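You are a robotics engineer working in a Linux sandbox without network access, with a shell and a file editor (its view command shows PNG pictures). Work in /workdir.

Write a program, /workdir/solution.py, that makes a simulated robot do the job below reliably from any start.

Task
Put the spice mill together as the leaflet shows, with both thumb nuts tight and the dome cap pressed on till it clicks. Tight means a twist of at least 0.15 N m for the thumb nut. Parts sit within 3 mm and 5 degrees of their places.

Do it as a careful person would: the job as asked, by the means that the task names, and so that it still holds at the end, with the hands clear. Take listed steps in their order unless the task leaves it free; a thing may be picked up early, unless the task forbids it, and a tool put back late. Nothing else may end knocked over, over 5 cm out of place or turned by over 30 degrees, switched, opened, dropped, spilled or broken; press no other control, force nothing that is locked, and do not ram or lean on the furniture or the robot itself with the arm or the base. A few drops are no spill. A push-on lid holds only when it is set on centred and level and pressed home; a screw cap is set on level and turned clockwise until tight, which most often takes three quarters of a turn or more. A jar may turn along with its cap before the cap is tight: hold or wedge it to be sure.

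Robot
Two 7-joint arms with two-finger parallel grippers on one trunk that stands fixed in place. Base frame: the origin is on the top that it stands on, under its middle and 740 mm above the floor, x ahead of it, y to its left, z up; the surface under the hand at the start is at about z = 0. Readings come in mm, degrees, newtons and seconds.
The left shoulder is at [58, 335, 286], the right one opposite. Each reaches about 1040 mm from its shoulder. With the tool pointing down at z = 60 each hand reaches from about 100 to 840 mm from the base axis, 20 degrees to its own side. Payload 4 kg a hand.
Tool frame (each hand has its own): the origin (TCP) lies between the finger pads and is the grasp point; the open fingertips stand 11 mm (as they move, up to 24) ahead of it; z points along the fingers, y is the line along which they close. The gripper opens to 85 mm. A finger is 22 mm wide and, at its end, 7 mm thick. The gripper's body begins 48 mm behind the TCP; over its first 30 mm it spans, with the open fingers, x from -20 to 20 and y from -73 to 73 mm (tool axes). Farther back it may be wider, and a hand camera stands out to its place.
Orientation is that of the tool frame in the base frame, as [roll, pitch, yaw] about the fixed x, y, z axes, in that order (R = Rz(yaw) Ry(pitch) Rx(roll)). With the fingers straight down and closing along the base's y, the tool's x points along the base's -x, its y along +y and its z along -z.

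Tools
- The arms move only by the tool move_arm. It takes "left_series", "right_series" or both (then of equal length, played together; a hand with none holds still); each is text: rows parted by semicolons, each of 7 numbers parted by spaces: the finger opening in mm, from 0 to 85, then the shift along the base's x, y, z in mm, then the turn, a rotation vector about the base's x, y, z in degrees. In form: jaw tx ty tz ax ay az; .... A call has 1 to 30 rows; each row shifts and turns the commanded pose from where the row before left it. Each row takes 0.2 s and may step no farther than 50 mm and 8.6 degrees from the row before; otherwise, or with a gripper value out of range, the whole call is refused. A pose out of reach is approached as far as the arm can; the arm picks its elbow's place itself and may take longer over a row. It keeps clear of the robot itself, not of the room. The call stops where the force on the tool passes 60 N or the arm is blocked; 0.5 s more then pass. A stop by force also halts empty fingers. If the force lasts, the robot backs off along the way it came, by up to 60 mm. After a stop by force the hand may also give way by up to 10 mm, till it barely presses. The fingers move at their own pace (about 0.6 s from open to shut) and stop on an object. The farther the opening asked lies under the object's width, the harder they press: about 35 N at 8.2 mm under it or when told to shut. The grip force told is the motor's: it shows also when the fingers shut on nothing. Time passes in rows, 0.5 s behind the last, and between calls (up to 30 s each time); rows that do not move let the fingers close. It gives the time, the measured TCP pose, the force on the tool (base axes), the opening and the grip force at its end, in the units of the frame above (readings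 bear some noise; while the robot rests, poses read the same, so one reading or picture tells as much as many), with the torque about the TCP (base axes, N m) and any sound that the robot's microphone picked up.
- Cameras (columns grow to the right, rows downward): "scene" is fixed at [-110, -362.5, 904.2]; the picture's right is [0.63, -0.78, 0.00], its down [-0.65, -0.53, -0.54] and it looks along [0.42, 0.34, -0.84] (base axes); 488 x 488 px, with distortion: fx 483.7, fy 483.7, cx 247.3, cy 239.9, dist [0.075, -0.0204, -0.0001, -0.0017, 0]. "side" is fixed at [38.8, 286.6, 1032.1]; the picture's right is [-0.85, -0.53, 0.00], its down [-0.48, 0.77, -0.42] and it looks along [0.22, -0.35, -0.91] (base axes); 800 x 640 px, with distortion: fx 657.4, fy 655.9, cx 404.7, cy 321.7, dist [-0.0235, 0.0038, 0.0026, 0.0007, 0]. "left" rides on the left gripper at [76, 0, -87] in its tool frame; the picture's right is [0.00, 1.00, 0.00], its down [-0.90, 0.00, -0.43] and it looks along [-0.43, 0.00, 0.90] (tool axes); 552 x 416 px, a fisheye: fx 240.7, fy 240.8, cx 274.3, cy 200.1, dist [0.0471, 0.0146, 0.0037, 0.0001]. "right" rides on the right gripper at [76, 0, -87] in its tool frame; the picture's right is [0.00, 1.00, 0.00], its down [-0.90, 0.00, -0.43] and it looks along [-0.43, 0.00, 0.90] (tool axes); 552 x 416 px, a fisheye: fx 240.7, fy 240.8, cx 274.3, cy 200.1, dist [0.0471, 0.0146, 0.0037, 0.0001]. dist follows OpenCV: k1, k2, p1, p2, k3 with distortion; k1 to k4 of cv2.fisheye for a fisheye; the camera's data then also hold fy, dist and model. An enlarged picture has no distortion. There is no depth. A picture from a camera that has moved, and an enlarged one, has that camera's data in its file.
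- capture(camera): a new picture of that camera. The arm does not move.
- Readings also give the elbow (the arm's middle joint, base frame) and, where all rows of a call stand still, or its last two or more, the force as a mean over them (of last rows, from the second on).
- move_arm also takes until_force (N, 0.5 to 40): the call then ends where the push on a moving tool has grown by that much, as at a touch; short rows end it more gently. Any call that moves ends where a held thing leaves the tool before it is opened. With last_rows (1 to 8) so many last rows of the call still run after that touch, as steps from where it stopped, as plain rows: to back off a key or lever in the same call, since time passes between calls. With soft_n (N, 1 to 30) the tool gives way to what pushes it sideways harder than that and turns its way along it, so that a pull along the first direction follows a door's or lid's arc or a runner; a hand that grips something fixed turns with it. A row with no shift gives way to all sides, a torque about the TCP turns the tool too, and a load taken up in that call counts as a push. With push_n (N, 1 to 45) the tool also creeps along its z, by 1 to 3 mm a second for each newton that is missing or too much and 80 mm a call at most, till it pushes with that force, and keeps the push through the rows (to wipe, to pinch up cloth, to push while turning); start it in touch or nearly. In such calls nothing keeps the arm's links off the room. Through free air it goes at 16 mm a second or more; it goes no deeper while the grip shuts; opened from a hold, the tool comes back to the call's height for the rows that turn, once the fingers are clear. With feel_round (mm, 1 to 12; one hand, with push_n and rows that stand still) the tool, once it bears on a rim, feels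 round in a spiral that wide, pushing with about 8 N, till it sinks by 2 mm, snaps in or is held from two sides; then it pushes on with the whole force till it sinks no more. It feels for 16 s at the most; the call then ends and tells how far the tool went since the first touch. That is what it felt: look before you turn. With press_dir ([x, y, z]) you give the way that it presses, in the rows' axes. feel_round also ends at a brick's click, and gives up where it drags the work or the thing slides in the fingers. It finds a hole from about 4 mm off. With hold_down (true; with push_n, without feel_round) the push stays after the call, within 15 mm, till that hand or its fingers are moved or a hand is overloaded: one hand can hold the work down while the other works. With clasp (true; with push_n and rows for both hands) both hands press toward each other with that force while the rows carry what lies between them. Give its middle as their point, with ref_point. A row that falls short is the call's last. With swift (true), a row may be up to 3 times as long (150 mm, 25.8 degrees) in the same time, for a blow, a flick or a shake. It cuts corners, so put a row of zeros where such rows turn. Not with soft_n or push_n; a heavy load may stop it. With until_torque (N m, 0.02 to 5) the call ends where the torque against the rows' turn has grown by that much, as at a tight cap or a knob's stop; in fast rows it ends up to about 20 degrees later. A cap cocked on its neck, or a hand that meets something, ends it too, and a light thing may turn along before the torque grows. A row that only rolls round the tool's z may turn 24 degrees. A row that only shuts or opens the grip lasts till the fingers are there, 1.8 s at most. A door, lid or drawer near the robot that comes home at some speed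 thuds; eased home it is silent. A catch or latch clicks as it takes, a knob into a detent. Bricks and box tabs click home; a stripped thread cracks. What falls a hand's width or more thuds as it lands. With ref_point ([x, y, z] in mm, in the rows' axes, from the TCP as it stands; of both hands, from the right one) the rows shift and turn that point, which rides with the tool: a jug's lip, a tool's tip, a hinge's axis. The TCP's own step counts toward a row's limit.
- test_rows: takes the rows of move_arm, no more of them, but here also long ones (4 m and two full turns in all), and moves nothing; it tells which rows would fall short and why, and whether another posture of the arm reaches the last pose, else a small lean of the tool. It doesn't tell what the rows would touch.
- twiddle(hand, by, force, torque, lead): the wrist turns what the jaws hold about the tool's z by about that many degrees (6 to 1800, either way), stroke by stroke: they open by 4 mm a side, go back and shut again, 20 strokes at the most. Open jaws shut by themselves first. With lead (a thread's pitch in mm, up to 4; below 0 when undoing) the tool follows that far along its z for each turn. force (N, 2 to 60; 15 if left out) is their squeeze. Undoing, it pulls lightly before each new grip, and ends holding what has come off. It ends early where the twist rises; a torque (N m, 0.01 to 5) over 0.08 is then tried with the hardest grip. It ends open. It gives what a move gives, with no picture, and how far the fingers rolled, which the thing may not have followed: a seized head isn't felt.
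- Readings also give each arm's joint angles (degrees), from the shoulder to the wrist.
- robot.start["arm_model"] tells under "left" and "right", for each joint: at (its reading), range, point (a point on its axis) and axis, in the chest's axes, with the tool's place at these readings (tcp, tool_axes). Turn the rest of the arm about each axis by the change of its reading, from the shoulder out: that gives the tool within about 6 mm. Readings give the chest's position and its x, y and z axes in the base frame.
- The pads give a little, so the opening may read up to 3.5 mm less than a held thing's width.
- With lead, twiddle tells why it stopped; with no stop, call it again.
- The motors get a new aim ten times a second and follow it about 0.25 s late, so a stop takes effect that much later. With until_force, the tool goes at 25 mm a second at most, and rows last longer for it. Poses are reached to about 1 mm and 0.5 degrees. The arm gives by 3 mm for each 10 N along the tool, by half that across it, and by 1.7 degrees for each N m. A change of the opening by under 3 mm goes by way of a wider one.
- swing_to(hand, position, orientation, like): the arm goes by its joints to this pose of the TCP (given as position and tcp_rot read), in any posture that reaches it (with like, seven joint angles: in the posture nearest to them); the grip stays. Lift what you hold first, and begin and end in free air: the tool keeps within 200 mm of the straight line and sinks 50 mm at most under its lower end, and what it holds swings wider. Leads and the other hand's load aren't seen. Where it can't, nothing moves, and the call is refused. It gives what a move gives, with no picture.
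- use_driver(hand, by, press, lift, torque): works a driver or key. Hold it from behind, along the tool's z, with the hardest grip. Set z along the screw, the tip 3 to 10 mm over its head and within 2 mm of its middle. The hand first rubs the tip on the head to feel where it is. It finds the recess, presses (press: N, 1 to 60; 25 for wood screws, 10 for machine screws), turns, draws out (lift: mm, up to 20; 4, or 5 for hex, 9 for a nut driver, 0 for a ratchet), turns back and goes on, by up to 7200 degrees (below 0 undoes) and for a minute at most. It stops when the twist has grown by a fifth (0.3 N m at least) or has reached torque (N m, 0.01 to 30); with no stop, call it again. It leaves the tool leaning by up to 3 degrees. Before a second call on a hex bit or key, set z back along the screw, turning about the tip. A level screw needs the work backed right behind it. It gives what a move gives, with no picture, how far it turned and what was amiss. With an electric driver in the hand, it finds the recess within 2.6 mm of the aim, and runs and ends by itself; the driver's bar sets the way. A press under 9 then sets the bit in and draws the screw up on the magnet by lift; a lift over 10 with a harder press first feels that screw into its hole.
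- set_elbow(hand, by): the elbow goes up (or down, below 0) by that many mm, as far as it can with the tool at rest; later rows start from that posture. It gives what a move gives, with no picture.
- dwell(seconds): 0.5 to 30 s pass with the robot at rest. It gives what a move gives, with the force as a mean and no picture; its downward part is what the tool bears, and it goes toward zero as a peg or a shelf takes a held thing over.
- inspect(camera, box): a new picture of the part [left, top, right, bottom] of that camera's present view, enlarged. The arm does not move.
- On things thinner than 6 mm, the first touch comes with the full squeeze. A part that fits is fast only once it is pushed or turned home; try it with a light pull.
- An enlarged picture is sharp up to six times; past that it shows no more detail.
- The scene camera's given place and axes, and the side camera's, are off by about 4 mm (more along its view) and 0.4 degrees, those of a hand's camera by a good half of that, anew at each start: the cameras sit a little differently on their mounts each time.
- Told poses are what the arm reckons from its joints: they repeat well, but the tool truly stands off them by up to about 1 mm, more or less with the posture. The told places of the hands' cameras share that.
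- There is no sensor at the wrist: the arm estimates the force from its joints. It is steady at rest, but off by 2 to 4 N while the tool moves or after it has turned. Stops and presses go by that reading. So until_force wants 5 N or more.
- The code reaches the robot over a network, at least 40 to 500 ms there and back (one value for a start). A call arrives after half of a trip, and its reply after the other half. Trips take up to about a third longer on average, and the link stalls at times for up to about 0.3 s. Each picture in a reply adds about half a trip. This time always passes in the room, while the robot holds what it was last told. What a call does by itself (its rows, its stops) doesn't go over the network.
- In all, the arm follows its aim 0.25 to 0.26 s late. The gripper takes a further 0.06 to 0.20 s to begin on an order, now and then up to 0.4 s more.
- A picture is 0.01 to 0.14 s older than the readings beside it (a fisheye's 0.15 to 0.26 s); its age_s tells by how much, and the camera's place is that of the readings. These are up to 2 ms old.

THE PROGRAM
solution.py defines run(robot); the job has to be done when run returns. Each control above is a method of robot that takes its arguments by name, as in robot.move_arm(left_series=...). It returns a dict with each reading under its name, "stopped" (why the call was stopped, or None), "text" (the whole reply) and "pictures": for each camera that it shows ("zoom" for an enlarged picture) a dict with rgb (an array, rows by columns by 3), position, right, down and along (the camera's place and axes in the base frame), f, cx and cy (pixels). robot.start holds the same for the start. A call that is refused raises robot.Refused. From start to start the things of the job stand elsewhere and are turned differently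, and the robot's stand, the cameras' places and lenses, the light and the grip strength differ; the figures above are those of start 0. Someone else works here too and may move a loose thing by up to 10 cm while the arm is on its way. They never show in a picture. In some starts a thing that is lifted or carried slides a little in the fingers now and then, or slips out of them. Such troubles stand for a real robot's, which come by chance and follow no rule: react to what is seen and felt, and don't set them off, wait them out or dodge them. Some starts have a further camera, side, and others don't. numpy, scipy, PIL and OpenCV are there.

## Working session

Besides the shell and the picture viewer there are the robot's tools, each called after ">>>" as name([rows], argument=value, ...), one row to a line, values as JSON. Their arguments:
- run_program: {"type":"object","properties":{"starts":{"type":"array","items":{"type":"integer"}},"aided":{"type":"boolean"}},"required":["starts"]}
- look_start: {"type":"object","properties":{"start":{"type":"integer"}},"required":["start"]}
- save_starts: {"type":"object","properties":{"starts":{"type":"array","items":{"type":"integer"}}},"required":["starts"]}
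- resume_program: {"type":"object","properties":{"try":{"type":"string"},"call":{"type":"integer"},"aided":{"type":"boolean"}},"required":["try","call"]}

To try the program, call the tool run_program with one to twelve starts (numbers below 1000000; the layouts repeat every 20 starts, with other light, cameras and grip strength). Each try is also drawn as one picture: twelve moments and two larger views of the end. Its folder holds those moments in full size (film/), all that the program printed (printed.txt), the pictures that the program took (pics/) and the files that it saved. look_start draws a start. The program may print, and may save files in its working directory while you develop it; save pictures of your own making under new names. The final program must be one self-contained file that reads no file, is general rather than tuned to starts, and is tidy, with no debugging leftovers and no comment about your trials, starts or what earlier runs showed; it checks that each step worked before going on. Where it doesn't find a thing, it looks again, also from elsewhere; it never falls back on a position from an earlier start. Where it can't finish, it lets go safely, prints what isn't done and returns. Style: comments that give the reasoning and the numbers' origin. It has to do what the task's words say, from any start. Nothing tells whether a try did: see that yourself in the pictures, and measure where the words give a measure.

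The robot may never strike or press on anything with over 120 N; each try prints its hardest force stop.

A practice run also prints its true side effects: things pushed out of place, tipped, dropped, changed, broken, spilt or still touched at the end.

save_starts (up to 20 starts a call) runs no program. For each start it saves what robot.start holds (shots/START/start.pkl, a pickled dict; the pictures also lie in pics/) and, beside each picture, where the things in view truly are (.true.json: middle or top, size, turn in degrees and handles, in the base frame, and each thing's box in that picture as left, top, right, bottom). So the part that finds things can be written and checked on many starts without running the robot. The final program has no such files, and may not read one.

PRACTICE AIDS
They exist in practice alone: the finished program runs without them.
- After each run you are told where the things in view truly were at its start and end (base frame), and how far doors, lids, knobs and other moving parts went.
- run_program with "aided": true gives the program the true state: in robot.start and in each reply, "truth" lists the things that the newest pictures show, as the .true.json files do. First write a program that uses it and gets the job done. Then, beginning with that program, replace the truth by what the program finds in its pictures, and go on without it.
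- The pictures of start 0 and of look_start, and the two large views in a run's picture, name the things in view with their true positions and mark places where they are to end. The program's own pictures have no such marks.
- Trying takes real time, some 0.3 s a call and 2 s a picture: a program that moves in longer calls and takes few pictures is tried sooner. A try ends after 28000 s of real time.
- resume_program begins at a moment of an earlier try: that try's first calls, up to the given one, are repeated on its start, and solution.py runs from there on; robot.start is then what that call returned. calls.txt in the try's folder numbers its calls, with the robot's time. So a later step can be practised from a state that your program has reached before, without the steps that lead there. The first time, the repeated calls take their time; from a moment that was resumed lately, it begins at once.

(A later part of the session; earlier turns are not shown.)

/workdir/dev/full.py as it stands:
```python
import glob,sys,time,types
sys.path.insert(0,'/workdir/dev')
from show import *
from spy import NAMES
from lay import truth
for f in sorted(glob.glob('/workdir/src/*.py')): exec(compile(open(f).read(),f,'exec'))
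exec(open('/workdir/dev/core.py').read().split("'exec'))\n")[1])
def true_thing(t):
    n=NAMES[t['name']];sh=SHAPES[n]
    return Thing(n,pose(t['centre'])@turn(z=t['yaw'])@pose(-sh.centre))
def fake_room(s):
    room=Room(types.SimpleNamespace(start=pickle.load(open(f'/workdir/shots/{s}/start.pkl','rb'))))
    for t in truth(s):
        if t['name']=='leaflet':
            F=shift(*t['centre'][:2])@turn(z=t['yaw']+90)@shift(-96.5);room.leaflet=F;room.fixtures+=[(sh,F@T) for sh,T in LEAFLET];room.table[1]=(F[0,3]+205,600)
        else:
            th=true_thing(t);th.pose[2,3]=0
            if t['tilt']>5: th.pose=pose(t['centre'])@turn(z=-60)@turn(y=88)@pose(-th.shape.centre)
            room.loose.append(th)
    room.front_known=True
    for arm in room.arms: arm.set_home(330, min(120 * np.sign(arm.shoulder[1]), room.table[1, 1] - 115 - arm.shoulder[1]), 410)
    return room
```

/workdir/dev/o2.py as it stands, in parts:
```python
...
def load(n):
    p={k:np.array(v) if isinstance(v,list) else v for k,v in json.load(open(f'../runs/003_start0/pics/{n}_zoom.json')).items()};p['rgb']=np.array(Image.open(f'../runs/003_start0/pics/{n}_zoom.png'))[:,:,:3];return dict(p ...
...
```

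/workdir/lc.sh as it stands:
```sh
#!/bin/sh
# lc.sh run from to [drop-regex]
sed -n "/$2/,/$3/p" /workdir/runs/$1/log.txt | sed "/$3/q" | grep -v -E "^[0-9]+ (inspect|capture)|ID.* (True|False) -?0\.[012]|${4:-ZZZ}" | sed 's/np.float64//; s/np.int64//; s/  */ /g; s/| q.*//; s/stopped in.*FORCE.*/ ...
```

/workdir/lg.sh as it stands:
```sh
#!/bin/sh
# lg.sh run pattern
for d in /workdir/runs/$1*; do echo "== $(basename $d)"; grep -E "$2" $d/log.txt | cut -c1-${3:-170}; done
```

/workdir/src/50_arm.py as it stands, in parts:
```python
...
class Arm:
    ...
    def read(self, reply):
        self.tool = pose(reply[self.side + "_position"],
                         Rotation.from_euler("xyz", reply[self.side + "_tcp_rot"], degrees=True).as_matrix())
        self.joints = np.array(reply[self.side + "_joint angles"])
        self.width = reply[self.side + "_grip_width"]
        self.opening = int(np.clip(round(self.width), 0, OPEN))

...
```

```bash
cd /workdir; cat dev/harness.py; ./lg.sh 039 "no way there|refused|^END" 200 | uniq -c | head -40
```

```text
from spy import *
import traceback,sys
def wrap(G):
    real=G['run'];S={};REC=[]
    norm=np.linalg.norm
    def shape_name(sh):
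        for n,s in G['SHAPES'].items():
            if s is sh: return n
        for n in('SQUARE','TRUNK','COLUMN'):
            if G.get(n) is sh: return n
        for k,(s,_) in enumerate(G['LEAFLET']):
            if s is sh: return ('LEAFLET',k)
        if len(sh.solids)>10: return ('hand',int(round(2*(sh.solids[5].mid[1]-sh.solids[5].half[1]))))
    def true_of(name,p):
        tr=[x for x in (S['robot'].truth or []) if NAMES.get(x['name'])==name]
        if not tr: return ''
        t=min(tr,key=lambda x:norm(x['centre']-p));return f"err{np.round(p-t['centre'],1)} yaw{t['yaw']:.0f} tilt{t['tilt']}"
    V=G['View'];init=V.__init__
    def vinit(s,picture,*a,**k):
        init(s,picture,*a,**k);s.n=S['robot'].n;s.k=len(S['robot'].pics)-1
    V.__init__=vinit
    def vrec(v): return dict(n=v.n,k=v.k,lens={a:b for a,b in v.lens.items() if a!='rgb'},camera=v.camera,tone=v.table_tone,screens=[(shape_name(s),T) for s,T in v.screens])
    def patch(name,after=None,before=None):
        if name not in G: return
        f=G[name]
        def g(*a,**k):
            if before: before(*a,**k)
            t=time.process_time();r=f(*a,**k)
            if after: after(r,time.process_time()-t,sys._getframe(1).f_code.co_name,*a,**k)
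            return r
        G[name]=g
    def a_fit(r,dt,who,sights,T,frame,spread,reach):
        if who in('recognise','calibrate') or who=='look_in_hand' and r[1]<0.6 and S.get('lih')==S['robot'].n: return
        if who=='look_in_hand': S['lih']=S['robot'].n
        sh=sights[0][1];n=shape_name(sh);D=G['inverse'](frame)@r[0]@G['inverse'](T)@frame
        log('  FIT',who,n,len(sights),'%.2f'%r[1],D[:3,3],np.round(G['rotation_vector'](D),1),true_of(n,G['apply'](r[0],sh.centre)))
        REC.append(dict(f='fit',who=who,name=n,views=[vrec(v) for v,_ in sights],T=T,frame=frame,spread=list(spread),reach=reach,r=r,truth=S['robot'].truth))
    def a_rec(r,dt,who,view,name,poses,reach,*a,**k):
        if who=='identify': return
        log('  REC',who,name,'%.2f'%r[0],(r[1]-poses[0])[:3,3],true_of(name,G['apply'](r[1],G['SHAPES'][name].centre)))
        REC.append(dict(f='rec',who=who,name=name,views=[vrec(view)],poses=poses,reach=reach,r=(r[1],r[0]),truth=S['robot'].truth))
    def a_id(r,dt,who,view,names,spot,reach,*a):
        log('  ID',spot[:2],reach,*a,round(r[0],2),r[1],r[1] and round(G['tilt_of'](r[2])),'%.1fs'%dt,r[1] and true_of(r[1],G['apply'](r[2],G['SHAPES'][r[1]].centre)))
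        REC.append(dict(f='id',who=who,name=r[1],names=names,views=[vrec(view)],spot=spot,reach=reach,r=(r[2],r[0]),truth=S['robot'].truth))
    patch('fit',a_fit);patch('recognise',a_rec);patch('identify',a_id)
    patch('plan_pick',lambda r,dt,who,room,th,*a:log('  PLAN',th.name,th.middle,r and (r.arm.side,round(r.cost,1),'tilt',round(180-G['tilt_of'](r.tool)),'grip',r.grip.cost),'%.1fs'%dt))
    def a_ff(r,dt,who,room,views):
        t=[x for x in (S['robot'].start.get('truth') or []) if x['name']=='leaflet']
        log('  LEAFLET',G['apply'](room.leaflet,[96.5,0,0])[:2],'%.1f'%G['heading'](room.leaflet[:3,0]),t and (t[0]['centre'][:2],t[0]['yaw']+90),room.table.ravel())
        REC.append(dict(f='ff',who=who,name=None,views=[vrec(v) for v in views],truth=S['robot'].truth))
    patch('find_furniture',a_ff)
    patch('square_yaw',lambda r,*a:log('  SQUARE',r))
    for n in('set_down','recover','survey','feel_onto','clear_front','push_into_open','search_mill'):
        patch(n,before=lambda *a,n=n,**k:log('>',n,*[x for x in a if isinstance(x,(str,float))]))
    for k,(w,f,*args) in enumerate(G['STEPS']):
        def g(*a,f=f,w=w,k=k):
            S[k]=S.get(k,0)+1;S['k']=k
            if S[k]>6 or S['robot'].n>1200: raise RuntimeError('dev stop')
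            log('STEP',w,time.strftime('%H:%M'),'call',S['robot'].n,'cpu %.0f'%time.process_time(),'t%.0f'%S['robot'].last['t']);save_state(a[0],k);return f(*a)
        G['STEPS'][k]=(w,g,*args)
    def th(t): return t and dict(t.__dict__,shape=None)
    def unth(d):
        if d:
            t=G['Thing'](d['name'],d['pose']);t.__dict__.update(d,shape=t.shape);return t
    STATES={}
    def save_state(room,k):
        import copy
        STATES[S['robot'].n]=copy.deepcopy(dict(k=k,room={a:b for a,b in room.__dict__.items() if a not in('arms','fixtures','loose','fitted','link')},
          fixtures=[(shape_name(s),T) for s,T in room.fixtures],loose=[th(t) for t in room.loose],fitted=[th(t) for t in room.fitted],
          arms=[dict(a.__dict__,link=None,load=th(a.load),last_seen=None,lens=dict(a.lens,rgb=np.shape(a.lens['rgb']))) for a in room.arms]))
    def load_state(robot,d):
        room=object.__new__(G['Room']);room.__dict__.update(d['room'],link=G['Link'](robot));room.link.calls_left=600
        room.fixtures=[(G['LEAFLET'][n[1]][0] if isinstance(n,tuple) else G[n],T) for n,T in d['fixtures']]
        room.loose=[unth(t) for t in d['loose']];room.fitted=[unth(t) for t in d['fitted']];room.arms=[]
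        for a in d['arms']:
            arm=object.__new__(G['Arm']);arm.__dict__.update(a,link=room.link,load=unth(a['load']),last_seen=room.last_seen,lens=dict(a['lens'],rgb=np.zeros(a['lens']['rgb'],np.uint8)));arm.read(robot.start);room.arms.append(arm)
        return room
    def pr(*a):
        log('PRINT',*a);print(*a)
        if sys.exc_info()[0] not in(None,G['Setback']): log('CRASH',traceback.format_exc())
        if 'slipped' in a[0]: S[S['k']]-=1
    tw=G['Arm'].twiddle
    def tw2(arm,*a,**k):
        r=tw(arm,*a,**k)
        if S['robot'].truth and (r<1e9 or a[0]<100):
            S['robot'].capture(camera=arm.side);log('  NUT',[(t['centre'],t['yaw']) for t in S['robot'].truth if 'box' in t['name'] or 'nut' in t['name'] and t['centre'][2]>100])
        return r
    G['Arm'].twiddle=tw2
    G['print']=pr
    if (cfg:=open('/workdir/dev/inject.txt').read().split()):
        import inject;inject.install(G,S,log,float(cfg[0]))
    def run(robot):
        S['robot']=Spy(robot)
        try:
            if robot.start['t']>1:
                run_,call,*rest=open('/workdir/dev/resume.txt').read().split();S['robot'].n=int(call)
                d=pickle.load(open(f'/workdir/runs/{run_}/S.pkl','rb'))[int(call)];room=load_state(S['robot'],d)
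                if rest and rest[0].endswith('.py'): exec(open(rest[0]).read(),dict(G,room=room,robot=S['robot'],log=log,true_of=true_of))
                else: G['do_steps'](room,G['STEPS'][d['k']:d['k']+int(rest[0]) if rest else None])
            elif open('/workdir/dev/mode.txt').read().strip():
                room=G['Room'](S['robot']);G['do_steps'](room,G['STEPS'][:2]);exec(open(open('/workdir/dev/mode.txt').read().strip()).read(),dict(G,room=room,robot=S['robot'],log=log,true_of=true_of,save_state=save_state))
            else: real(S['robot'])
        except Exception: log('CRASH',traceback.format_exc())
        if S['robot'].truth:
            tr={}
            for c in S['robot'].start['pictures']:
                if c in('scene','side'): S['robot'].capture(camera=c);tr.update({(t['name'],tuple(t['centre'])):t for t in S['robot'].truth})
            b=[t for t in tr.values() if t['name']=='wooden mill box'][0];B=G['inverse'](G['shift'](*b['centre'][:2])@G['turn'](z=b['yaw']))
            log('FINAL',[(NAMES.get(t['name']),[round(v) for v in G['apply'](B,t['centre'])],round(G['wrap'](t['yaw']-b['yaw'])),t['tilt']) for t in tr.values() if NAMES.get(t['name']) not in(None,'box','holder')])
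        import resource;log('END cpu %.0f'%time.process_time(),'rss',resource.getrusage(0).ru_maxrss//1000)
        pickle.dump(REC,open('R.pkl','wb'));pickle.dump(STATES,open('S.pkl','wb'))
    return run
      1 == 039_start12
      1 END cpu 170 rss 277
      1 == 039_start13
      1 END cpu 82 rss 268
      1 == 039_start16
      1 PRINT Trying to fit the spindle: the left arm has no way there.
      1 END cpu 107 rss 276
      1 == 039_start18
      1 END cpu 107 rss 274
      1 == 039_start19
      1 END cpu 138 rss 265
      1 == 039_start2
      1 END cpu 48 rss 245
      1 == 039_start27
      1 END cpu 74 rss 258
      1 == 039_start4
      1 474 swing_to REFUSED it found no way there; nothing moved
      7 PRINT Trying to fit the bridge: the left arm has no way there.
     10 PRINT Trying to let go: the left arm has no way there.
      1 END cpu 75 rss 267
```

```bash
cd /workdir; awk '/^4[3-7][0-9] (move|swing)/' runs/039_start4/log.txt | sed 's/stopped in.*FORCE.*/STOP/' | cut -c1-210 | tail -42; grep -n "swing_to" runs/039_start4/log.txt | tail -3 | cut -c1-200; python - <<'E'
import pickle
s=pickle.load(open('/workdir/shots/0/start.pkl','rb'));print(s['arm_model']['left']['range'])
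E
```

```text
474 swing_to REFUSED it found no way there; nothing moved
715:474 swing_to REFUSED it found no way there; nothing moved
[[-175.0, 175.0], [-126.0, 126.0], [-175.0, 175.0], [2.0, 145.0], [-175.0, 175.0], [-117.0, 117.0], [-175.0, 175.0]]
```

```bash
cd /workdir; sed -n '560,720p' runs/039_start4/log.txt | grep -E '^[0-9]+ [^ic]|^>|PRINT' | sed 's/stopped in.*FORCE.*/STOP/; s/  */ /g' | cut -c1-190 | tail -70
```

```text
404 mo l t853 384.4,281.2,205.5 134.9,0.2,-24.8 F1.9,1.6,2.1 Mz-0.27 w8.8/34 | q -27,32,-10,103,-27,80,55
405 mo l until_force=12.0 t860 384.1,281.3,42.1 134.9,0.2,-24.8 F-2.7,-0.4,-0.5 Mz0.34 w8.8/34 | q -27,52,-10,107,-28,58,65
406 mo l until_force=6.0 t862 384.3,281.4,30.6 134.9,0.2,-24.8 F0.4,-0.2,1 Mz-0.09 w8.8/34 | q -27,53,-10,107,-28,57,66
407 mo l t863 384.6,281.7,30.6 135,0.1,-25.1 F2.1,-0.6,1.4 Mz-0.27 w19.2/0 | q -27,53,-10,107,-28,57,66
408 mo l t865 384.5,281.5,110.9 135,0.1,-25.1 F3,1,-0.9 Mz-0.36 w19.2/0 | q -27,43,-11,107,-27,66,61
> survey bridge
409 mo l t869 379.9,269.9,319 179.9,0,-0.1 F1.6,0.4,-0.9 Mz0.03 w85.2/0 | q -2,3,-13,101,1,76,-11
412 mo l t872 304.1,285.6,197.4 -179.9,0,-18.8 F2.3,1.1,-1.4 Mz0.04 w85.2/0 | q -2,1,-13,128,0,51,8
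413 mo l until_force=12.0 t876 303.8,285.9,125.2 -179.9,0,-18.9 F0.2,0.3,-0.6 Mz0.01 w85.2/0 | q 0,11,-12,136,4,33,4
415 mo l until_force=12.0 t881 383.9,258.9,56.1 179.1,8.7,-18.8 F0.3,-0.5,0.2 Mz0.03 w18.8/0 | q 6,34,-9,118,8,37,-2
417 mo l t882 381.3,259.6,56.8 179,11.2,-18.8 F-0.4,-1.3,0.9 Mz-0.04 w18.8/0 | q 6,35,-9,116,8,41,-2
418 mo l until_force=9.0 t884 381.4,260.1,28.6 179,11.3,-18.8 F0,-0.4,0.6 Mz0.05 w18.8/0 | q 7,38,-8,117,8,36,-2
419 mo l t886 381.5,260.2,28.8 179,11.2,-18.8 F0,-0.5,0.2 Mz0 w9.2/34 | q 7,38,-8,117,8,36,-2
420 mo l t887 381.8,259.9,64.8 179,11.2,-18.7 F-1,0.1,-1 Mz0 w9.2/34 | q 6,34,-9,116,7,42,-1
> set_down
421 mo l t892 390.4,450.8,408.8 -180,0.2,19.8 F0.4,0.3,-0.9 Mz-0.01 w8.8/34 | q -16,5,5,82,0,93,1
422 mo l t895 384.9,281.3,203.9 135,-0.1,-25 F-1.3,2.9,1.1 Mz0.19 w8.8/34 | q -24,32,-6,103,-28,80,57
423 mo l until_force=12.0 t902 385.4,281.1,39.6 135.1,-0.1,-25 F1.5,-1,-1.7 Mz-0.26 w8.8/33 | q -24,51,-7,107,-30,59,68
424 mo l until_force=6.0 t904 385.4,281,30.4 134.8,0.3,-25 F-0.3,-0.2,5.5 Mz-0.02 w9.2/33 | q -24,53,-7,107,-30,59,68
425 mo l t906 385.5,281.1,30.3 134.8,0.4,-25 F-0.7,0,0.8 Mz0.05 w19.2/0 | q -24,53,-7,106,-30,59,68
426 mo l t908 385.2,281.7,107.7 134.9,-0.2,-25 F-1.1,-0.3,0 Mz0.04 w19.2/0 | q -25,43,-7,107,-29,67,63
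> survey bridge
427 mo l t911 380.7,271,317.4 -180,-0.1,0.1 F0.5,-1.4,-1.2 Mz0.07 w85.2/0 | q 2,3,-9,101,1,75,-11
430 mo l t915 304.9,284,196.1 180,0.1,-17.1 F1,-0.4,0 Mz0.09 w85.2/0 | q 1,1,-9,128,0,50,6
431 mo l until_force=12.0 t918 304.7,284.3,123.5 180,0.1,-17.1 F-1.2,-0.6,-0.1 Mz0.03 w85.2/0 | q 2,12,-9,136,3,32,3
433 mo l until_force=12.0 t924 379.8,260.8,54.5 179.2,8.6,-17.1 F0.1,-0.6,-1.5 Mz-0.01 w18.8/0 | q 7,33,-6,119,6,36,-1
435 mo l t925 380.4,260.5,54.8 -179.4,9.7,-16.8 F1.2,-0.1,-0.6 Mz0.03 w18.8/0 | q 9,34,-5,118,7,38,-3
436 mo l until_force=9.0 t927 380.6,260,27.6 -179.4,9.7,-16.8 F-0.4,-0.4,1.4 Mz0.08 w18.8/0 | q 10,37,-5,119,7,34,-3
437 mo l t928 380.6,260,27.7 -179.4,9.7,-16.8 F-0.7,-0.1,1.6 Mz0.09 w9.2/34 | q 10,37,-5,119,7,34,-3
438 mo l t929 380.6,260.3,63.7 -179.4,9.6,-16.8 F0,0.3,-0.2 Mz0.01 w9.2/34 | q 9,32,-6,118,6,40,-2
> set_down
439 mo l until_force=12.0 t931 377,259.8,38.1 -135,0.2,-20.2 F0.8,-1.5,-1.6 Mz0.16 w8.8/34 | q 67,51,26,123,34,37,-58
440 mo l until_force=6.0 t934 376.9,259.6,28.4 -134.8,0.5,-20 F0,-0.4,0.7 Mz0.11 w9.2/34 STOP
441 mo l t935 376.9,259.6,28.4 -134.8,0.5,-20 F-0.8,0.2,0.9 Mz-0.01 w19.2/0 | q 67,52,26,122,33,36,-58
442 mo l t937 376.7,259.6,108 -134.9,0.5,-20 F0.1,1.1,0.3 Mz-0.08 w19.2/0 | q 68,40,27,122,33,47,-52
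PRINT Trying to fit the bridge: the bridge can't be gripped so that it goes onto the mill.
> recover
443 mo l t938 376.7,259.6,107.9 -134.8,0.5,-20 F-0.2,1.4,0.5 Mz-0.14 w23.2/0 | q 68,40,27,122,33,47,-52
444 mo l t941 376.7,259.5,219.7 -134.9,0.5,-20.1 F-0.6,0.9,1.3 Mz-0.07 w23.2/0 | q 69,24,28,117,34,66,-42
> survey bridge
445 mo l until_force=12.0 t946 379.9,269.7,319.8 -179.8,-0.1,-0.1 F0,-0.8,0.4 Mz-0.05 w85.2/0 | q 45,2,36,102,-1,76,-8
448 mo l t949 316.3,313.7,198.7 179.7,0.2,-26.4 F0.6,-1.1,0.3 Mz0.04 w85.2/0 | q 41,1,39,128,-1,51,25
449 mo l until_force=12.0 t953 315.9,314.6,125.7 179.7,0.2,-26.4 F1,0.4,1.1 Mz-0.12 w85.2/0 | q 36,13,40,136,-15,35,41
451 mo l until_force=12.0 t958 387.2,278.8,57.3 178.5,8.5,-26.4 F-1.4,-0.8,-0.9 Mz0.07 w18.8/0 | q 33,36,32,120,-25,41,43
453 mo l t959 387.4,278.8,57.5 -179.5,9,-26.1 F-2.6,-1.6,-0.9 Mz-0.02 w18.8/0 | q 35,36,34,120,-24,40,40
454 mo l until_force=9.0 t961 387.2,278.5,31.5 -179.5,9,-26.1 F1.3,1.6,0.8 Mz0.08 w18.8/0 | q 33,39,31,120,-27,36,42
455 mo l t963 387.3,278.5,31.6 -179.5,9,-26.1 F1.3,1.3,0.7 Mz0.03 w9.2/34 | q 33,39,31,120,-27,36,42
456 mo l t964 387.3,278.3,66.6 -179.5,9.4,-26.1 F0.2,-0.1,-1.4 Mz-0.06 w9.2/34 | q 36,35,34,119,-22,42,39
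> set_down
457 mo l until_force=12.0 t966 375.3,258.8,43.7 -135.3,-0.2,-20.2 F1.2,1,-0.1 Mz0.2 w9.2/34 | q 88,64,59,124,-17,32,-6
458 mo l until_force=6.0 t968 375.1,258.6,32.1 -135.3,-0.1,-20.2 F1.5,0.4,-0.5 Mz0.12 w9.2/34 | q 87,65,57,124,-18,31,-6
459 mo l t970 375,258.5,32.1 -134.9,-0.3,-20.2 F-0.1,0,0.6 Mz-0.02 w19.2/0 | q 87,65,57,124,-18,32,-6
460 mo l t972 375.2,258.1,111.9 -134.9,-0.3,-20.2 F-0.4,0.2,-1.2 Mz-0.13 w19.2/0 | q 92,56,67,124,-10,40,-5
> survey bridge
461 mo l t975 381,270.3,319.7 179.9,-0.2,-0.2 F0.6,3.6,0.2 Mz-0.06 w84.8/0 | q 88,10,91,103,-10,77,5
464 mo l t978 317.4,314,198.2 179.7,0,-25.8 F-1.3,1.8,1.2 Mz-0.07 w84.8/0 | q 111,-2,110,129,2,51,24
465 mo l until_force=12.0 t982 317.6,313.7,125.5 179.8,-0.1,-25.8 F0.6,0.2,0 Mz-0.02 w84.8/0 | q 132,-18,123,136,26,36,-4
467 mo l until_force=12.0 t988 389.2,279.4,57 178.5,8.9,-26 F0.8,-1,0.9 Mz0.02 w19.2/0 | q 158,-40,138,119,38,45,-19
469 mo l t988 389.6,278.9,57.7 -179.7,9.5,-25.7 F-0.6,0.1,1.1 Mz-0.03 w19.2/0 | q 160,-40,140,119,39,46,-21
470 mo l until_force=9.0 t991 389,278.6,30.8 -179.7,9.5,-25.7 F1.4,0.3,-2.3 Mz0.17 w19.2/0 | q 160,-44,140,120,44,43,-26
471 mo l t992 388.9,278.7,30.8 -179.7,9.5,-25.7 F1.8,0.9,-2.2 Mz0.19 w8.8/33 | q 160,-44,140,120,44,43,-26
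472 mo l t993 389,278,66.6 -179.8,9.5,-25.7 F-0.6,0.7,-2.4 Mz0.11 w8.8/34 | q 157,-40,135,119,40,48,-22
> set_down
473 mo l t998 390.5,450.3,409.5 179.8,-0.1,19.8 F0.3,0.5,-1.1 Mz0.08 w8.8/34 | q 113,-6,131,84,4,92,-2
474 swing_to REFUSED it found no way there; nothing moved
PRINT Trying to fit the bridge: the left arm has no way there.
> recover
> set_down
PRINT Trying to fit the bridge: the left arm has no way there.
> recover
```

```bash
cd /workdir; python - <<'E'
import glob,re,numpy as np
for d in sorted(glob.glob('runs/03[3-9]*')):
    try: t=open(d+'/log.txt').read()
    except: continue
    q=np.array([[int(v) for v in m.split(',')] for m in re.findall(r'\| q ([-0-9,]+)',t) if m.count(',')==6])
    if len(q): print(d,len(q),'max|q|',np.abs(q).max(0),'n(q3>30,40)',(abs(q[:,2])>30).sum(),(abs(q[:,2])>40).sum(),'q3 after start',np.abs(q[4:,2]).max() if len(q)>4 else '', 'swings',t.count(' sw '),t.count('REFUSED'))
E
```

```text
runs/033_start0 17 max|q| [ 55  33  89 108  29 100 165] n(q3>30,40) 2 2 q3 after start 22 swings 3 0
runs/033_start10 16 max|q| [ 54  33  95 123  34 100 176] n(q3>30,40) 1 1 q3 after start 23 swings 3 0
runs/033_start16 16 max|q| [ 44  23  57 108  11 100 175] n(q3>30,40) 2 1 q3 after start 22 swings 3 0
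runs/033_start18 15 max|q| [ 61  23  84 103  18 100 176] n(q3>30,40) 1 1 q3 after start 22 swings 3 0
runs/033_start19 348 max|q| [ 93  63  82 140  48 100 176] n(q3>30,40) 85 49 q3 after start 71 swings 14 0
runs/033_start2 20 max|q| [121  45  80 108  34 100 176] n(q3>30,40) 1 1 q3 after start 24 swings 4 0
runs/033_start3 297 max|q| [114  64  97 133  61 101 176] n(q3>30,40) 140 37 q3 after start 97 swings 15 0
runs/033_start4 296 max|q| [101  69  83 140  95 101 176] n(q3>30,40) 87 32 q3 after start 83 swings 11 0
runs/033_start5 285 max|q| [122  71 124 138  62 105 176] n(q3>30,40) 75 35 q3 after start 124 swings 15 0
runs/033_start6 289 max|q| [106  67 110 138  53 101 175] n(q3>30,40) 39 25 q3 after start 110 swings 10 0
runs/033_start8 290 max|q| [107  65 110 142  63 100 176] n(q3>30,40) 118 65 q3 after start 110 swings 16 0
runs/033_start9 15 max|q| [ 55  28  89 104  29 101 176] n(q3>30,40) 1 1 q3 after start 23 swings 3 0
runs/034_start0 260 max|q| [106  66 106 140  55 101 176] n(q3>30,40) 72 32 q3 after start 106 swings 15 0
runs/034_start10 275 max|q| [ 87  66  95 131  52 100 176] n(q3>30,40) 48 22 q3 after start 83 swings 7 0
runs/034_start16 104 max|q| [ 58  61  71 122  52 100 175] n(q3>30,40) 48 36 q3 after start 71 swings 4 0
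runs/034_start18 226 max|q| [ 74  68  84 136  43 101 176] n(q3>30,40) 56 28 q3 after start 81 swings 9 0
runs/034_start2 412 max|q| [121  66  95 141  53 101 176] n(q3>30,40) 147 28 q3 after start 95 swings 12 0
runs/034_start9 254 max|q| [102  64 108 127  49 100 176] n(q3>30,40) 41 17 q3 after start 108 swings 13 0
runs/035_start0 1095 max|q| [157  74 145 142 161 102 165] n(q3>30,40) 182 88 q3 after start 145 swings 30 4
runs/035_start14 692 max|q| [144  71 140 137  68 108 176] n(q3>30,40) 185 102 q3 after start 140 swings 39 0
runs/035_start18 631 max|q| [110  72  85 141 114 118 176] n(q3>30,40) 222 108 q3 after start 85 swings 33 0
runs/035_start3 93 max|q| [130  65  74 138  82 101 176] n(q3>30,40) 38 19 q3 after start 74 swings 8 0
runs/035_start5 623 max|q| [138  79 128 140  64 107 176] n(q3>30,40) 187 96 q3 after start 128 swings 32 0
runs/035_start7 912 max|q| [151  77 108 141  92 100 174] n(q3>30,40) 257 133 q3 after start 108 swings 42 0
runs/039_start12 499 max|q| [126  72  84 136  62 100 174] n(q3>30,40) 181 97 q3 after start 84 swings 20 0
runs/039_start13 363 max|q| [ 78  79  88 136  56 100 173] n(q3>30,40) 84 32 q3 after start 84 swings 13 0
runs/039_start16 399 max|q| [106  73 137 141  57 104 175] n(q3>30,40) 110 61 q3 after start 137 swings 12 0
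runs/039_start18 488 max|q| [107  71  84 136  96 100 176] n(q3>30,40) 91 51 q3 after start 70 swings 12 0
runs/039_start19 332 max|q| [ 83  54  82 138  30 101 175] n(q3>30,40) 78 32 q3 after start 56 swings 14 0
runs/039_start2 100 max|q| [121  52  80 140  39 100 176] n(q3>30,40) 52 33 q3 after start 69 swings 7 0
runs/039_start27 185 max|q| [149  66 110 138  51 101 175] n(q3>30,40) 65 38 q3 after start 110 swings 12 0
runs/039_start4 332 max|q| [160  65 140 142  97 101 168] n(q3>30,40) 76 32 q3 after start 140 swings 13 1
```

```bash
cd /workdir; cat dev/cov3.py; cat dev/cov.py; ./lc.sh 039_start2 "INJECT" "END" "^[0-9]+ mo" | head -50
```

```text
from cov import *
# dropped parts that slide or roll till they touch something: how often is there no plan?
SEAT={'drawer':DRAWER_SEAT}
def cases(seed,T_=200):
  rng=np.random.default_rng(seed);t0=time.time()
  while time.time()-t0<T_:
    s=rng.integers(20);room=fake_room(s)
    order=sorted(room.loose,key=lambda t:KIT.index(t.name))[2:];nx=-42
    for th in order:
        T0=th.pose;sp=Space(room,room.arms[0],[th]);ok=False
        rests=[(0,0,0)]*(th.name!='spindle')+RESTS[th.name];lean=rests[rng.integers(len(rests))]
        for _ in range(30):
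            u=rng.uniform();spot=(u*th.middle+(1-u)*room.box.middle+rng.normal(0,40,3))*(1,1,0)
            T=pose(spot)@turn(z=rng.uniform(0,360))@resting(th.name,lean)
            if sp.gap(th.shape,T)<3 or any(o.covers(spot) for o in room.loose if o is not th) or cdist([spot[:2]],sp.columns+[np.zeros(2)]).min()<50: continue
            way=unit(np.cross(T[:3,2],Z)) if th.name not in PERIOD and 30<lean[0]<130 else rotation(rng.uniform(0,360)*Z)@X
            d=0
            while d<150 and (g:=sp.gap(th.shape,pose(d*way)@T))>1: d+=max(0.5,g-1)
            if d<150 and on_table(room,apply(pose(d*way)@T,th.shape.centre)): ok=True;break
        if ok:
            th.pose=pose(d*way)@T
            by=min(room.bodies([th]),key=lambda b:th.shape.distance(apply(inverse(th.pose)@b[1],b[0].cloud)).min())[0]
            yield s,room,th,lean,next((n for n,v in SHAPES.items() if v is by),'col' if by is COLUMN else 'trunk' if by is TRUNK else 'leaf')
        room.loose.remove(th);room.fitted.append(Thing(th.name,DRAWER_SEAT if th.name=='drawer' else shift(nx*(th.name=='nut'),0,FITS[th.name][0])))
        if th.name=='nut': nx=42
if __name__=='__main__':
  N=collections.Counter();B=collections.defaultdict(list)
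  for s,room,th,lean,by in cases(int(sys.argv[1])):
    N[th.name,lean]+=1
    if not plan_pick(room,th,sequels(room,th.name)[1]): B[th.name,lean].append(by+('+' if 'plan_push' in globals() and plan_push(room,th) else ''))
  for k in sorted(N): print(k,N[k],B[k])
from full import *
def sequels(room,name):
    seats=DRAWER_READY[None] if name=='drawer' else alike(name,shift(42*(name=='nut'),0,FITS[name][0]))
    return (lambda space,grip: easiest(space, room.box.pose @ seats @ grip.tool, grip.width)[0] if grip.for_fitting else np.inf),(lambda space, grip: landing(name, grip.tool, grip.width)[0])
if __name__=='__main__':
  for s in range(20):
    room=fake_room(s);o=[]
    for th in sorted(room.loose,key=lambda t:KIT.index(t.name))[3:]:
        a,b=sequels(room,th.name)
        p=plan_pick(room,th,a)
        if not p:
            p=plan_pick(room,th,b);o.append((th.name,th.middle[:2].round().tolist(),p and (p.arm.side,round(p.cost),round(180-tilt_of(p.tool)))))
        elif p.cost>12: o.append((th.name,'direct',round(p.cost)))
        room.loose.remove(th)
    print(s,o,flush=True)
INJECT drawer
PRINT Trying to put the drawer in: the drawer slipped out of the fingers.
> recover
STEP put the drawer in 14:12 call 63 cpu 11 t112
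> clear_front
> survey drawer
 ID [ 92.5 -93.75] 43.75 True 0.61 drawer 90 1.8s err[-0.1 1.2 -1. ] yaw-43 tilt90
 PLAN drawer [ 91.93 -82.79 28. ] None 0.0s
 PLAN drawer [ 91.93 -82.79 28. ] None 0.2s
> push_into_open
 REC down_at drawer 0.62 [-0.9 -0.51 0.78] err[-1. 0.7 -0.4] yaw-43 tilt90
PRINT Trying to put the drawer in: the drawer couldn't be gripped where it lay.
> recover
STEP put the drawer in 14:13 call 75 cpu 15 t147
> clear_front
> search_mill drawer
 ID [ 209.31 -108.78] 70 True 0.46 drawer 180 1.8s err[196.2 -2.8 -3.9] yaw-41 tilt90
 ID [ 209.31 -108.78] 70 True 0.37 drawer 177 1.8s err[188.2 -10.2 46.1] yaw-41 tilt90
 ID [ 209.31 -108.78] 70 True 0.37 drawer 88 1.7s err[202. 15.6 71.6] yaw-41 tilt90
 ID [ 209.31 -108.78] 70 True 0.4 drawer 0 1.8s err[191.2 -4.1 102.7] yaw-41 tilt90
 ID [ 209.31 -108.78] 70 True 0.34 drawer 0 1.7s err[190.4 14.7 128.7] yaw-41 tilt90
> survey drawer
 ID [ 50. -133.75] 47.5 True 0.63 drawer 90 1.8s err[0.2 0.5 0.2] yaw-41 tilt90
 PLAN drawer [ 41.19 -135.53 29.2 ] None 0.0s
 PLAN drawer [ 41.19 -135.53 29.2 ] ('left', (27.0), 'tilt', 30, 'grip', (7)) 0.1s
 REC down_at drawer 0.53 [-0.01 -1.12 0.24] err[ 0.2 -0.6 0.3] yaw-41 tilt90
 FIT again_at drawer 1 0.88 [-0.02 -0.31 -0.59] [ 0.4 0.6 -0.1] err[ 0.1 -0.9 -0.3] yaw-41 tilt90
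 FIT again_at drawer 2 0.86 [-0.1 0.25 -0.41] [ 0.6 0.2 -0.1] err[ 0. -0.7 -0.7] yaw-41 tilt90
PRINT Trying to put the drawer in: the drawer was in the fingers' way.
> recover
STEP put the drawer in 14:14 call 89 cpu 26 t189
> clear_front
> survey drawer
 ID [ 65. -135.] 42.5 True 0.58 drawer 90 1.9s err[ 0.1 0.8 -1.1] yaw-42 tilt90
 ID [ 33.75 -135. ] 55.0 True 0.58 drawer 90 2.0s err[ 0. 0.8 -1.4] yaw-42 tilt90
 ID [ 23.75 -100. ] 22.5 True 0.31 drawer 174 1.9s err[ -3.6 17.1 -12.6] yaw-42 tilt90
 ID [ 35. -132.5] 57.5 True 0.62 drawer 90 1.9s err[-0.3 0.7 -1.1] yaw-42 tilt90
 PLAN drawer [ 40.66 -136.26 27.85] None 0.0s
 PLAN drawer [ 40.66 -136.26 27.85] ('right', (30.8), 'tilt', 30, 'grip', (10)) 0.1s
100 sw l 390.3,449.4,410.1 -179.9,0,19.7 F-1.8,0.9,-0.1 w85.3/0 
 REC down_at drawer 0.56 [-0.63 -0.34 1.32] err[-1. 0.4 -0.1] yaw-42 tilt90
 FIT again_at drawer 1 0.77 [-0.26 -0.69 -0.08] [ 1.2 -0.9 -0.1] err[-1.3 -0.3 -0.2] yaw-42 tilt90
 FIT again_at drawer 2 0.71 [0.29 0.32 0.35] [-0.4 0.4 0. ] err[-1. 0.1 0.2] yaw-42 tilt90
PRINT Trying to put the drawer in: the drawer was in the fingers' way.
> recover
STEP put the drawer in 14:15 call 109 cpu 35 t242
> clear_front
> survey drawer
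 ID [ 48.75 -156.25] 16.25 True 0.54 drawer 97 2.0s err[-2.2 -2.3 0.3] yaw-42 tilt90
 ID [ 43.75 -143.75] 58.75 True 0.61 drawer 90 2.2s err[-0.4 -0.2 -0.7] yaw-42 tilt90
```

```bash
cd /workdir; python - <<'E'
import glob,re,numpy as np
for d in sorted(glob.glob('runs/03[0-9]*')):
    try: L=open(d+'/log.txt').read().split('\n')
    except: continue
    last={}
    for i,l in enumerate(L):
        m=re.match(r'(\d+) mo (\w) .*?(w[\d.]+/\d+) \| q ([-0-9,]+)',l)
        if m: last[m[2]]=l;ll=l
        if 'REFUSED' in l: print('REF',d[5:],re.sub(r' F.*Mz\S*','',ll)[:120])
        m=re.match(r'(\d+) sw (\w)',l)
        if m and int(m[1])>12 and m[2] in last:
            q=[int(v) for v in last[m[2]].split('| q ')[1].split()[0].split(',')]
            if abs(q[2])>70 or abs(q[4])>60: print('ok ',d[5:],re.sub(r' F.*Mz\S*','',last[m[2]])[:120])
E
```

```text
Traceback (most recent call last):
  File "<stdin>", line 9, in <module>
NameError: name 'll' is not defined. Did you mean: 'l'?
```

```bash
cd /workdir; python - <<'E'
import glob,re,numpy as np
for d in sorted(glob.glob('runs/03[3-9]*')):
    try: L=open(d+'/log.txt').read().split('\n')
    except: continue
    last={};ll=''
    for i,l in enumerate(L):
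        m=re.match(r'(\d+) mo (\w) .*?(w[\d.]+/\d+) \| q ([-0-9,]+)',l)
        if m: last[m[2]]=l;ll=l
        if 'REFUSED' in l: print('REF',d[5:],re.sub(r' F.*Mz\S*','',ll)[:120])
        m=re.match(r'(\d+) sw (\w)',l)
        if m and int(m[1])>12 and m[2] in last:
            q=[int(v) for v in last[m[2]].split('| q ')[1].split()[0].split(',')]
            if abs(q[2])>70 or abs(q[4])>60: print('ok ',d[5:],re.sub(r' F.*Mz\S*','',last[m[2]])[:120])
E
```

```text
REF 035_start0 
REF 035_start0 
REF 035_start0 
REF 035_start0 
REF 039_start4 
```

```bash
cd /workdir; python - <<'E'
import glob,re
for d in sorted(glob.glob('runs/03[3-9]*')):
    try: L=open(d+'/log.txt').read().split('\n')
    except OSError: continue
    last={};ll=''
    for l in L:
        l=re.sub(' +',' ',l)
        m=re.match(r'(\d+) mo (\w) .*\| q ',l)
        if m: last[m[2]]=ll=re.sub(r' F.*Mz\S*','',l)
        if 'REFUSED' in l: print('REF',d[5:],ll[:110],'##',l[:70])
        m=re.match(r'(\d+) sw (\w)',l)
        if m and int(m[1])>12 and m[2] in last:
            q=[int(v) for v in last[m[2]].split('| q ')[1].split()[0].split(',')]
            if abs(q[2])>70 or abs(q[4])>60: print('ok ',d[5:],last[m[2]][:110])
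E
```

```text
ok  033_start19 353 mo r t1087 348.5,36.1,270.4 -179.2,0.6,-154.3 w32.8/0 | q 93,36,71,86,-33,82,-176
ok  033_start3 69 mo l t246 390.1,449.4,410.1 179.8,0.1,20.2 w85.1/0 | q -78,26,-91,81,26,99,-29
ok  033_start3 286 mo r t839 240.1,26.4,270.1 -180,-0.4,-140.9 w32.6/0 | q 113,26,73,98,-26,76,-175
ok  033_start3 294 mo r t929 239,25.1,269.9 179.6,0.1,-140.9 w33.6/0 | q 114,26,74,99,-26,75,-175
ok  033_start4 274 mo r t841 320.6,14.4,269.9 179.8,-0.3,-160.4 w33.2/0 | q 101,37,83,92,-37,84,-176
ok  033_start4 282 mo r t932 319.7,14.5,270.2 179.5,0.1,-160.5 w33.2/0 | q 101,37,83,93,-38,84,-175
ok  033_start5 324 mo l t1084 232.5,96.4,269.6 179.4,0.1,55 w32.8/0 | q 3,61,-124,113,50,105,175
ok  033_start5 332 mo l t1174 232.8,96.2,269.4 179.9,0.5,55.3 w32.8/0 | q 3,62,-124,112,50,105,175
ok  033_start6 267 mo r t792 315.1,-67.2,270.8 -179.6,0.5,-176.5 w32.8/0 | q 106,40,101,104,-39,86,-175
ok  033_start6 275 mo r t884 313,-67.2,269.8 179.5,-0.2,172.8 w33.3/0 | q 102,50,110,104,-46,96,-175
ok  033_start8 270 mo r t812 302.4,-71.9,270.2 179.4,0.4,175.8 w33.1/0 | q 106,46,109,106,-44,92,-175
ok  033_start8 278 mo r t905 303.4,-73.3,270.7 179.4,0.5,174.3 w33.1/0 | q 105,47,110,106,-44,93,-175
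ok  033_start8 328 mo r t1133 295,10.9,270 179.9,-0.1,-165.4 w33.1/0 | q 107,43,94,96,-43,89,-175
ok  033_start8 336 mo r t1224 296.9,11.6,270 179.4,0.3,-165.5 w33.1/0 | q 107,42,94,96,-43,88,-175
ok  034_start0 295 mo l t837 303.9,80.2,270.2 179.6,0.7,81.6 w32.8/0 | q -8,51,-106,104,49,93,175
ok  034_start0 303 mo l t921 304.3,79,269.7 179.8,0.4,81.6 w32.8/0 | q -8,51,-106,104,49,93,175
ok  034_start10 297 mo l t798 379.3,-16.2,270.7 -179.4,0.3,99.1 w32.8/0 | q 8,48,-83,81,47,90,174
ok  034_start10 305 mo l t882 379.7,-16,271.6 179.5,0,98.7 w33.3/0 | q 8,48,-82,82,47,90,174
ok  034_start2 233 mo l t510 208.2,-66.4,269.6 179.8,0.3,71.8 w32.8/0 | q 24,50,-94,91,50,92,170
ok  034_start2 241 mo l t596 208.5,-66.4,270.3 179.8,0.6,72.1 w33.5/0 | q 24,50,-95,91,50,92,170
ok  034_start9 230 mo r t586 321.7,-85.8,269.4 -179.3,-0.1,174.4 w34.1/0 | q 102,45,106,105,-42,91,-175
ok  034_start9 238 mo r t676 319.1,-83.3,269.7 -179.6,-0.1,173.6 w33.1/0 | q 102,46,108,105,-43,92,-176
ok  034_start9 290 mo r t907 390,-39.4,270.7 -179.6,0.2,-168.2 w33.1/0 | q 88,35,78,91,-34,82,-176
ok  034_start9 298 mo r t994 390.1,-38.3,270.2 -179.3,-0.1,-168.4 w32.4/0 | q 87,36,78,90,-34,83,-176
ok  035_start0 87 mo r t185 390,-449.3,410.1 179.9,0,-20 w43.5/0 | q -75,16,-74,81,15,95,-16
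REF 035_start0 306 mo l t712 391.2,450.2,411.8 180,-0.1,20.1 w85.2/0 | q 46,23,99,83,157,-100,-150 ## 307 swing_to REFUSED it found no way there; nothing moved
REF 035_start0 316 mo l t739 391.1,449.1,411.8 180,0,20 w85.2/0 | q 46,24,101,84,156,-100,-149 ## 317 swing_to REFUSED it found no way there; nothing moved
REF 035_start0 323 mo l t752 391.1,449.5,411.8 -180,0.1,19.8 w85.2/0 | q 45,26,102,83,154,-102,-146 ## 324 swing_to REFUSED it found no way there; nothing moved
REF 035_start0 344 mo l t804 391.2,450,412.2 -180,-0.2,20 w85.2/0 | q 46,26,103,84,154,-101,-147 ## 345 swing_to REFUSED it found no way there; nothing moved
ok  035_start0 352 mo l t820 391.8,450,412.3 -179.9,0.1,19.8 w85.2/0 | q 45,25,102,83,155,-101,-147
ok  035_start14 227 mo r t572 388.9,-449.5,411.2 180,-0.1,-19.9 w85.3/0 | q -144,-15,-103,81,-14,96,20
ok  035_start14 266 mo r t683 389.6,-449.4,410.5 -179.8,0.1,-19.7 w85.3/0 | q -142,-22,-90,81,-22,99,29
ok  035_start14 337 mo r t894 -169.1,57,269.7 179.8,-0.1,127.8 w84.8/0 | q 82,63,-107,86,64,108,-48
ok  035_start14 1156 mo l t2934 390.1,449.2,411 179.6,-0.1,20.6 w85.3/0 | q 92,-17,93,84,16,95,-18
ok  035_start18 143 mo l t318 320.2,-120.1,271.3 -179.8,-54,-15.6 w42.2/0 | q 105,23,23,113,-114,-45,61
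ok  035_start18 263 mo r t634 390,-449.5,409.8 -179.8,-0.2,-20.2 w84.7/0 | q 40,8,71,84,-8,93,10
ok  035_start18 345 mo l t831 390,450.2,411.1 -179.8,0,20.1 w42.2/0 | q -78,22,-85,80,22,97,-24
ok  035_start3 107 mo l t232 390,449.9,410.7 -180,-0.2,19.9 w41.3/0 | q -76,15,-74,81,15,94,-16
ok  035_start7 970 mo r t2499 390.2,-451.8,412 -179.8,-0.3,-20.1 w85.2/0 | q -142,-19,-93,81,-20,98,26
ok  039_start12 279 mo r t636 389.9,-449.7,410.2 -179.7,0.1,-19.9 w18.4/0 | q 46,12,84,84,-13,95,17
ok  039_start16 300 mo l t628 389.6,449.6,409.9 179.7,-0.1,20.1 w68.1/0 | q 45,11,81,84,-11,94,14
ok  039_start27 199 mo r t430 389.3,-448.7,410.2 179.7,-0.4,-19.9 w85.3/0 | q -141,-26,-83,81,-26,100,33
REF 039_start4 473 mo l t998 390.5,450.3,409.5 179.8,-0.1,19.8 w8.8/34 | q 113,-6,131,84,4,92,-2 ## 474 swing_to REFUSED it found no way there; nothing moved
```

```bash
cd /workdir; cat dev/rec.py; grep -n "INJECT spindle" runs/039_start19/log.txt; sed -n '/INJECT spindle/,$p' runs/039_start19/log.txt | grep -v -E "^[0-9]+ (mo|sw|capture)" | sed 's/np.float64//; s/  */ /g' | cut -c1-150 | head -40
```

```text
from full import *
import os,re,json
def pics_of(run):
    return [f for f in sorted(glob.glob(f'/workdir/runs/{run}/pics/*.png'),key=lambda f:int(os.path.basename(f).split('_')[0])) if not os.path.basename(f).startswith('000')]
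def shape_of(n):
    if isinstance(n,tuple): return LEAFLET[n[1]][0] if n[0]=='LEAFLET' else hand_shape(n[1])
    return SHAPES[n] if n in SHAPES else globals()[n]
def records(run):
    R=pickle.load(open(f'/workdir/runs/{run}/R.pkl','rb'));P=pics_of(run)
    for r in R:
        r['run']=run
        for v in r['views']: v['file']=P[v['k']] if v['k']<len(P) else None
    return R
def view_of(v):
    return View(dict(v['lens'],rgb=cv2.imread(v['file'])[:,:,::-1]),v['camera'],[(shape_of(n),T) for n,T in v['screens'] if n],v['tone'])
if __name__=='__main__':
    run=sys.argv[1];R=records(run);ims=[];lab=[]
    calls=[int(l.split()[0]) for l in open(f'/workdir/runs/{run}/log.txt') if re.match(r'\d+ (inspect|capture)',l)];P=pics_of(run)
    for a in sys.argv[2:]:
        n=int(a.rstrip('fr'));rs=[r for r in R if r['views'][0]['n']==n and r['name']]
        if rs and a[-1]!='r':
            r=max(rs,key=lambda r:(len(r['views']),r['r'][1]));ims.append(overlay(view_of(r['views'][0]),[(shape_of(r['name']),r['r'][0])],crop=a[-1]!='f'));lab.append(f"{n} {r['who']} {r['name']} {r['r'][1]:.2f}")
        else: ims.append(cv2.imread(P[calls.index(n)])[:,:,::-1]);lab.append(n)
    grid(ims,s=480,labels=lab,cols=min(4,len(ims)) if len(ims)!=6 else 3)
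318:INJECT spindle
INJECT spindle
PRINT Trying to fit the spindle: the spindle slipped out of the fingers.
> recover
STEP fit the spindle 14:22 call 200 cpu 33 t458
202 inspect {'camera': 'left', 'box': [206, 57, 337, 188]}
 FIT look_again_at box 1 0.49 [ 0.63 1.78 -0. ] [0. 0. 0.2] err[-0.4 0.9 0.1] yaw-146 tilt0
 FIT look_again_at box 1 0.32 [2.22 1.97 0. ] [ 0. -0. -2.6] err[-2.1 -1.9 0.1] yaw-146 tilt0
 FIT look_again_at box 1 0.49 [ 3.28 -1.32 -0. ] [ 0. 0. -0.3] err[-0.8 0.6 0.1] yaw-146 tilt0
 FIT look_again_at box 1 0.29 [-0.42 0.49 0. ] [-0. 0. -0.2] err[7.3 2.4 0.1] yaw-146 tilt0
PRINT Trying to fit the spindle: the box isn't where it was.
> recover
STEP fit the spindle 14:22 call 202 cpu 33 t461
204 inspect {'camera': 'left', 'box': [162, 23, 371, 233]}
 REC follow_box box 0.86 [-0.65 0.77 -0. ] err[-0.8 0.7 0.1] yaw-146 tilt0
 REC follow_box box 0.57 [ 1.32 2.85 -0. ] err[ 1.1 -3.2 0.1] yaw-146 tilt0
 REC follow_box box 0.88 [ 5.15 -4.97 -0. ] err[-1. 0.9 0.1] yaw-146 tilt0
 REC follow_box box 0.47 [ 0.6 0.74 -0. ] err[-5.5 0.7 0.1] yaw-146 tilt0
 REC follow_box box 0.59 [-1.12 3.84 0. ] err[-13.2 3.8 0.1] yaw-146 tilt0
 REC follow_box box 0.53 [-4.5 0.93 0. ] err[ 1.3 12.8 0.1] yaw-146 tilt0
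206 inspect {'camera': 'left', 'box': [205, 57, 335, 188]}
 FIT look_again_at box 1 0.58 [ 0.78 0.16 -0. ] [0. 0. 0.7] err[-0.2 1.1 0.1] yaw-146 tilt0
 FIT look_again_at box 1 0.59 [-2.25 -2.5 -0. ] [ 0. 0. -4.3] err[-0.2 1. 0.1] yaw-146 tilt0
 FIT look_again_at box 1 0.59 [-1.05 2.33 0. ] [-0. -0. 0.] err[0.8 0.1 0.1] yaw-146 tilt0
 FIT look_again_at box 1 0.27 [-0.77 -0.9 -0. ] [ 0. -0. -0.1] err[7. 2.8 0.1] yaw-146 tilt0
207 inspect {'camera': 'left', 'box': [204, 65, 331, 192]}
 FIT shows_seated spindle 1 0.55 [ 0.01 0.51 -0.55] [ 0.8 -0.3 0. ] err[ 15.1 -10.3 -25.4] yaw133 tilt0
> search_mill spindle
209 inspect {'camera': 'left', 'box': [181, 67, 355, 241]}
 ID [353.8 18.07] 70 True 0.27 spindle 0 0.9s err[ -7.9 11. -63.4] yaw133 tilt0
 ID [353.8 18.07] 70 True 0.76 spindle 0 0.9s err[ -1.8 3.1 -12.9] yaw133 tilt0
 ID [353.8 18.07] 70 True 0.7 spindle 0 0.9s err[ 0.6 -0.2 0.1] yaw133 tilt0
 ID [353.8 18.07] 70 True 0.44 spindle 88 1.0s err[ 63.1 -58.1 3.2] yaw133 tilt0
 ID [353.8 18.07] 70 True 0.4 spindle 88 0.9s err[ 59.2 -62.4 29.3] yaw133 tilt0
 PLAN spindle [337.19 31.12 113.11] ('right', (0.0), 'tilt', 0, 'grip', np.int64(0)) 0.1s
212 inspect {'camera': 'right', 'box': [214, 31, 337, 154]}
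 REC look_down_at spindle 0.89 [ 2.33 -2.24 0. ] err[ 0.5 0.9 -12.9] yaw133 tilt0
214 inspect {'camera': 'right', 'box': [225, 143, 317, 235]}
 FIT look_again_at spindle 1 0.64 [-0.69 -0.95 0. ] [-0. -0. -0.] err[ -0.2 -0.1 -12.9] yaw133 tilt0
 FIT look_again_at spindle 1 0.75 [-0.3 -0.41 0. ] [-0. -0. -0.] err[ -2. -1.8 -12.9] yaw133 tilt0
 FIT look_again_at spindle 1 0.74 [0.63 0.53 0. ] [-0. -0. -0.] err[ -2.1 -1.8 -12.9] yaw133 tilt0
```

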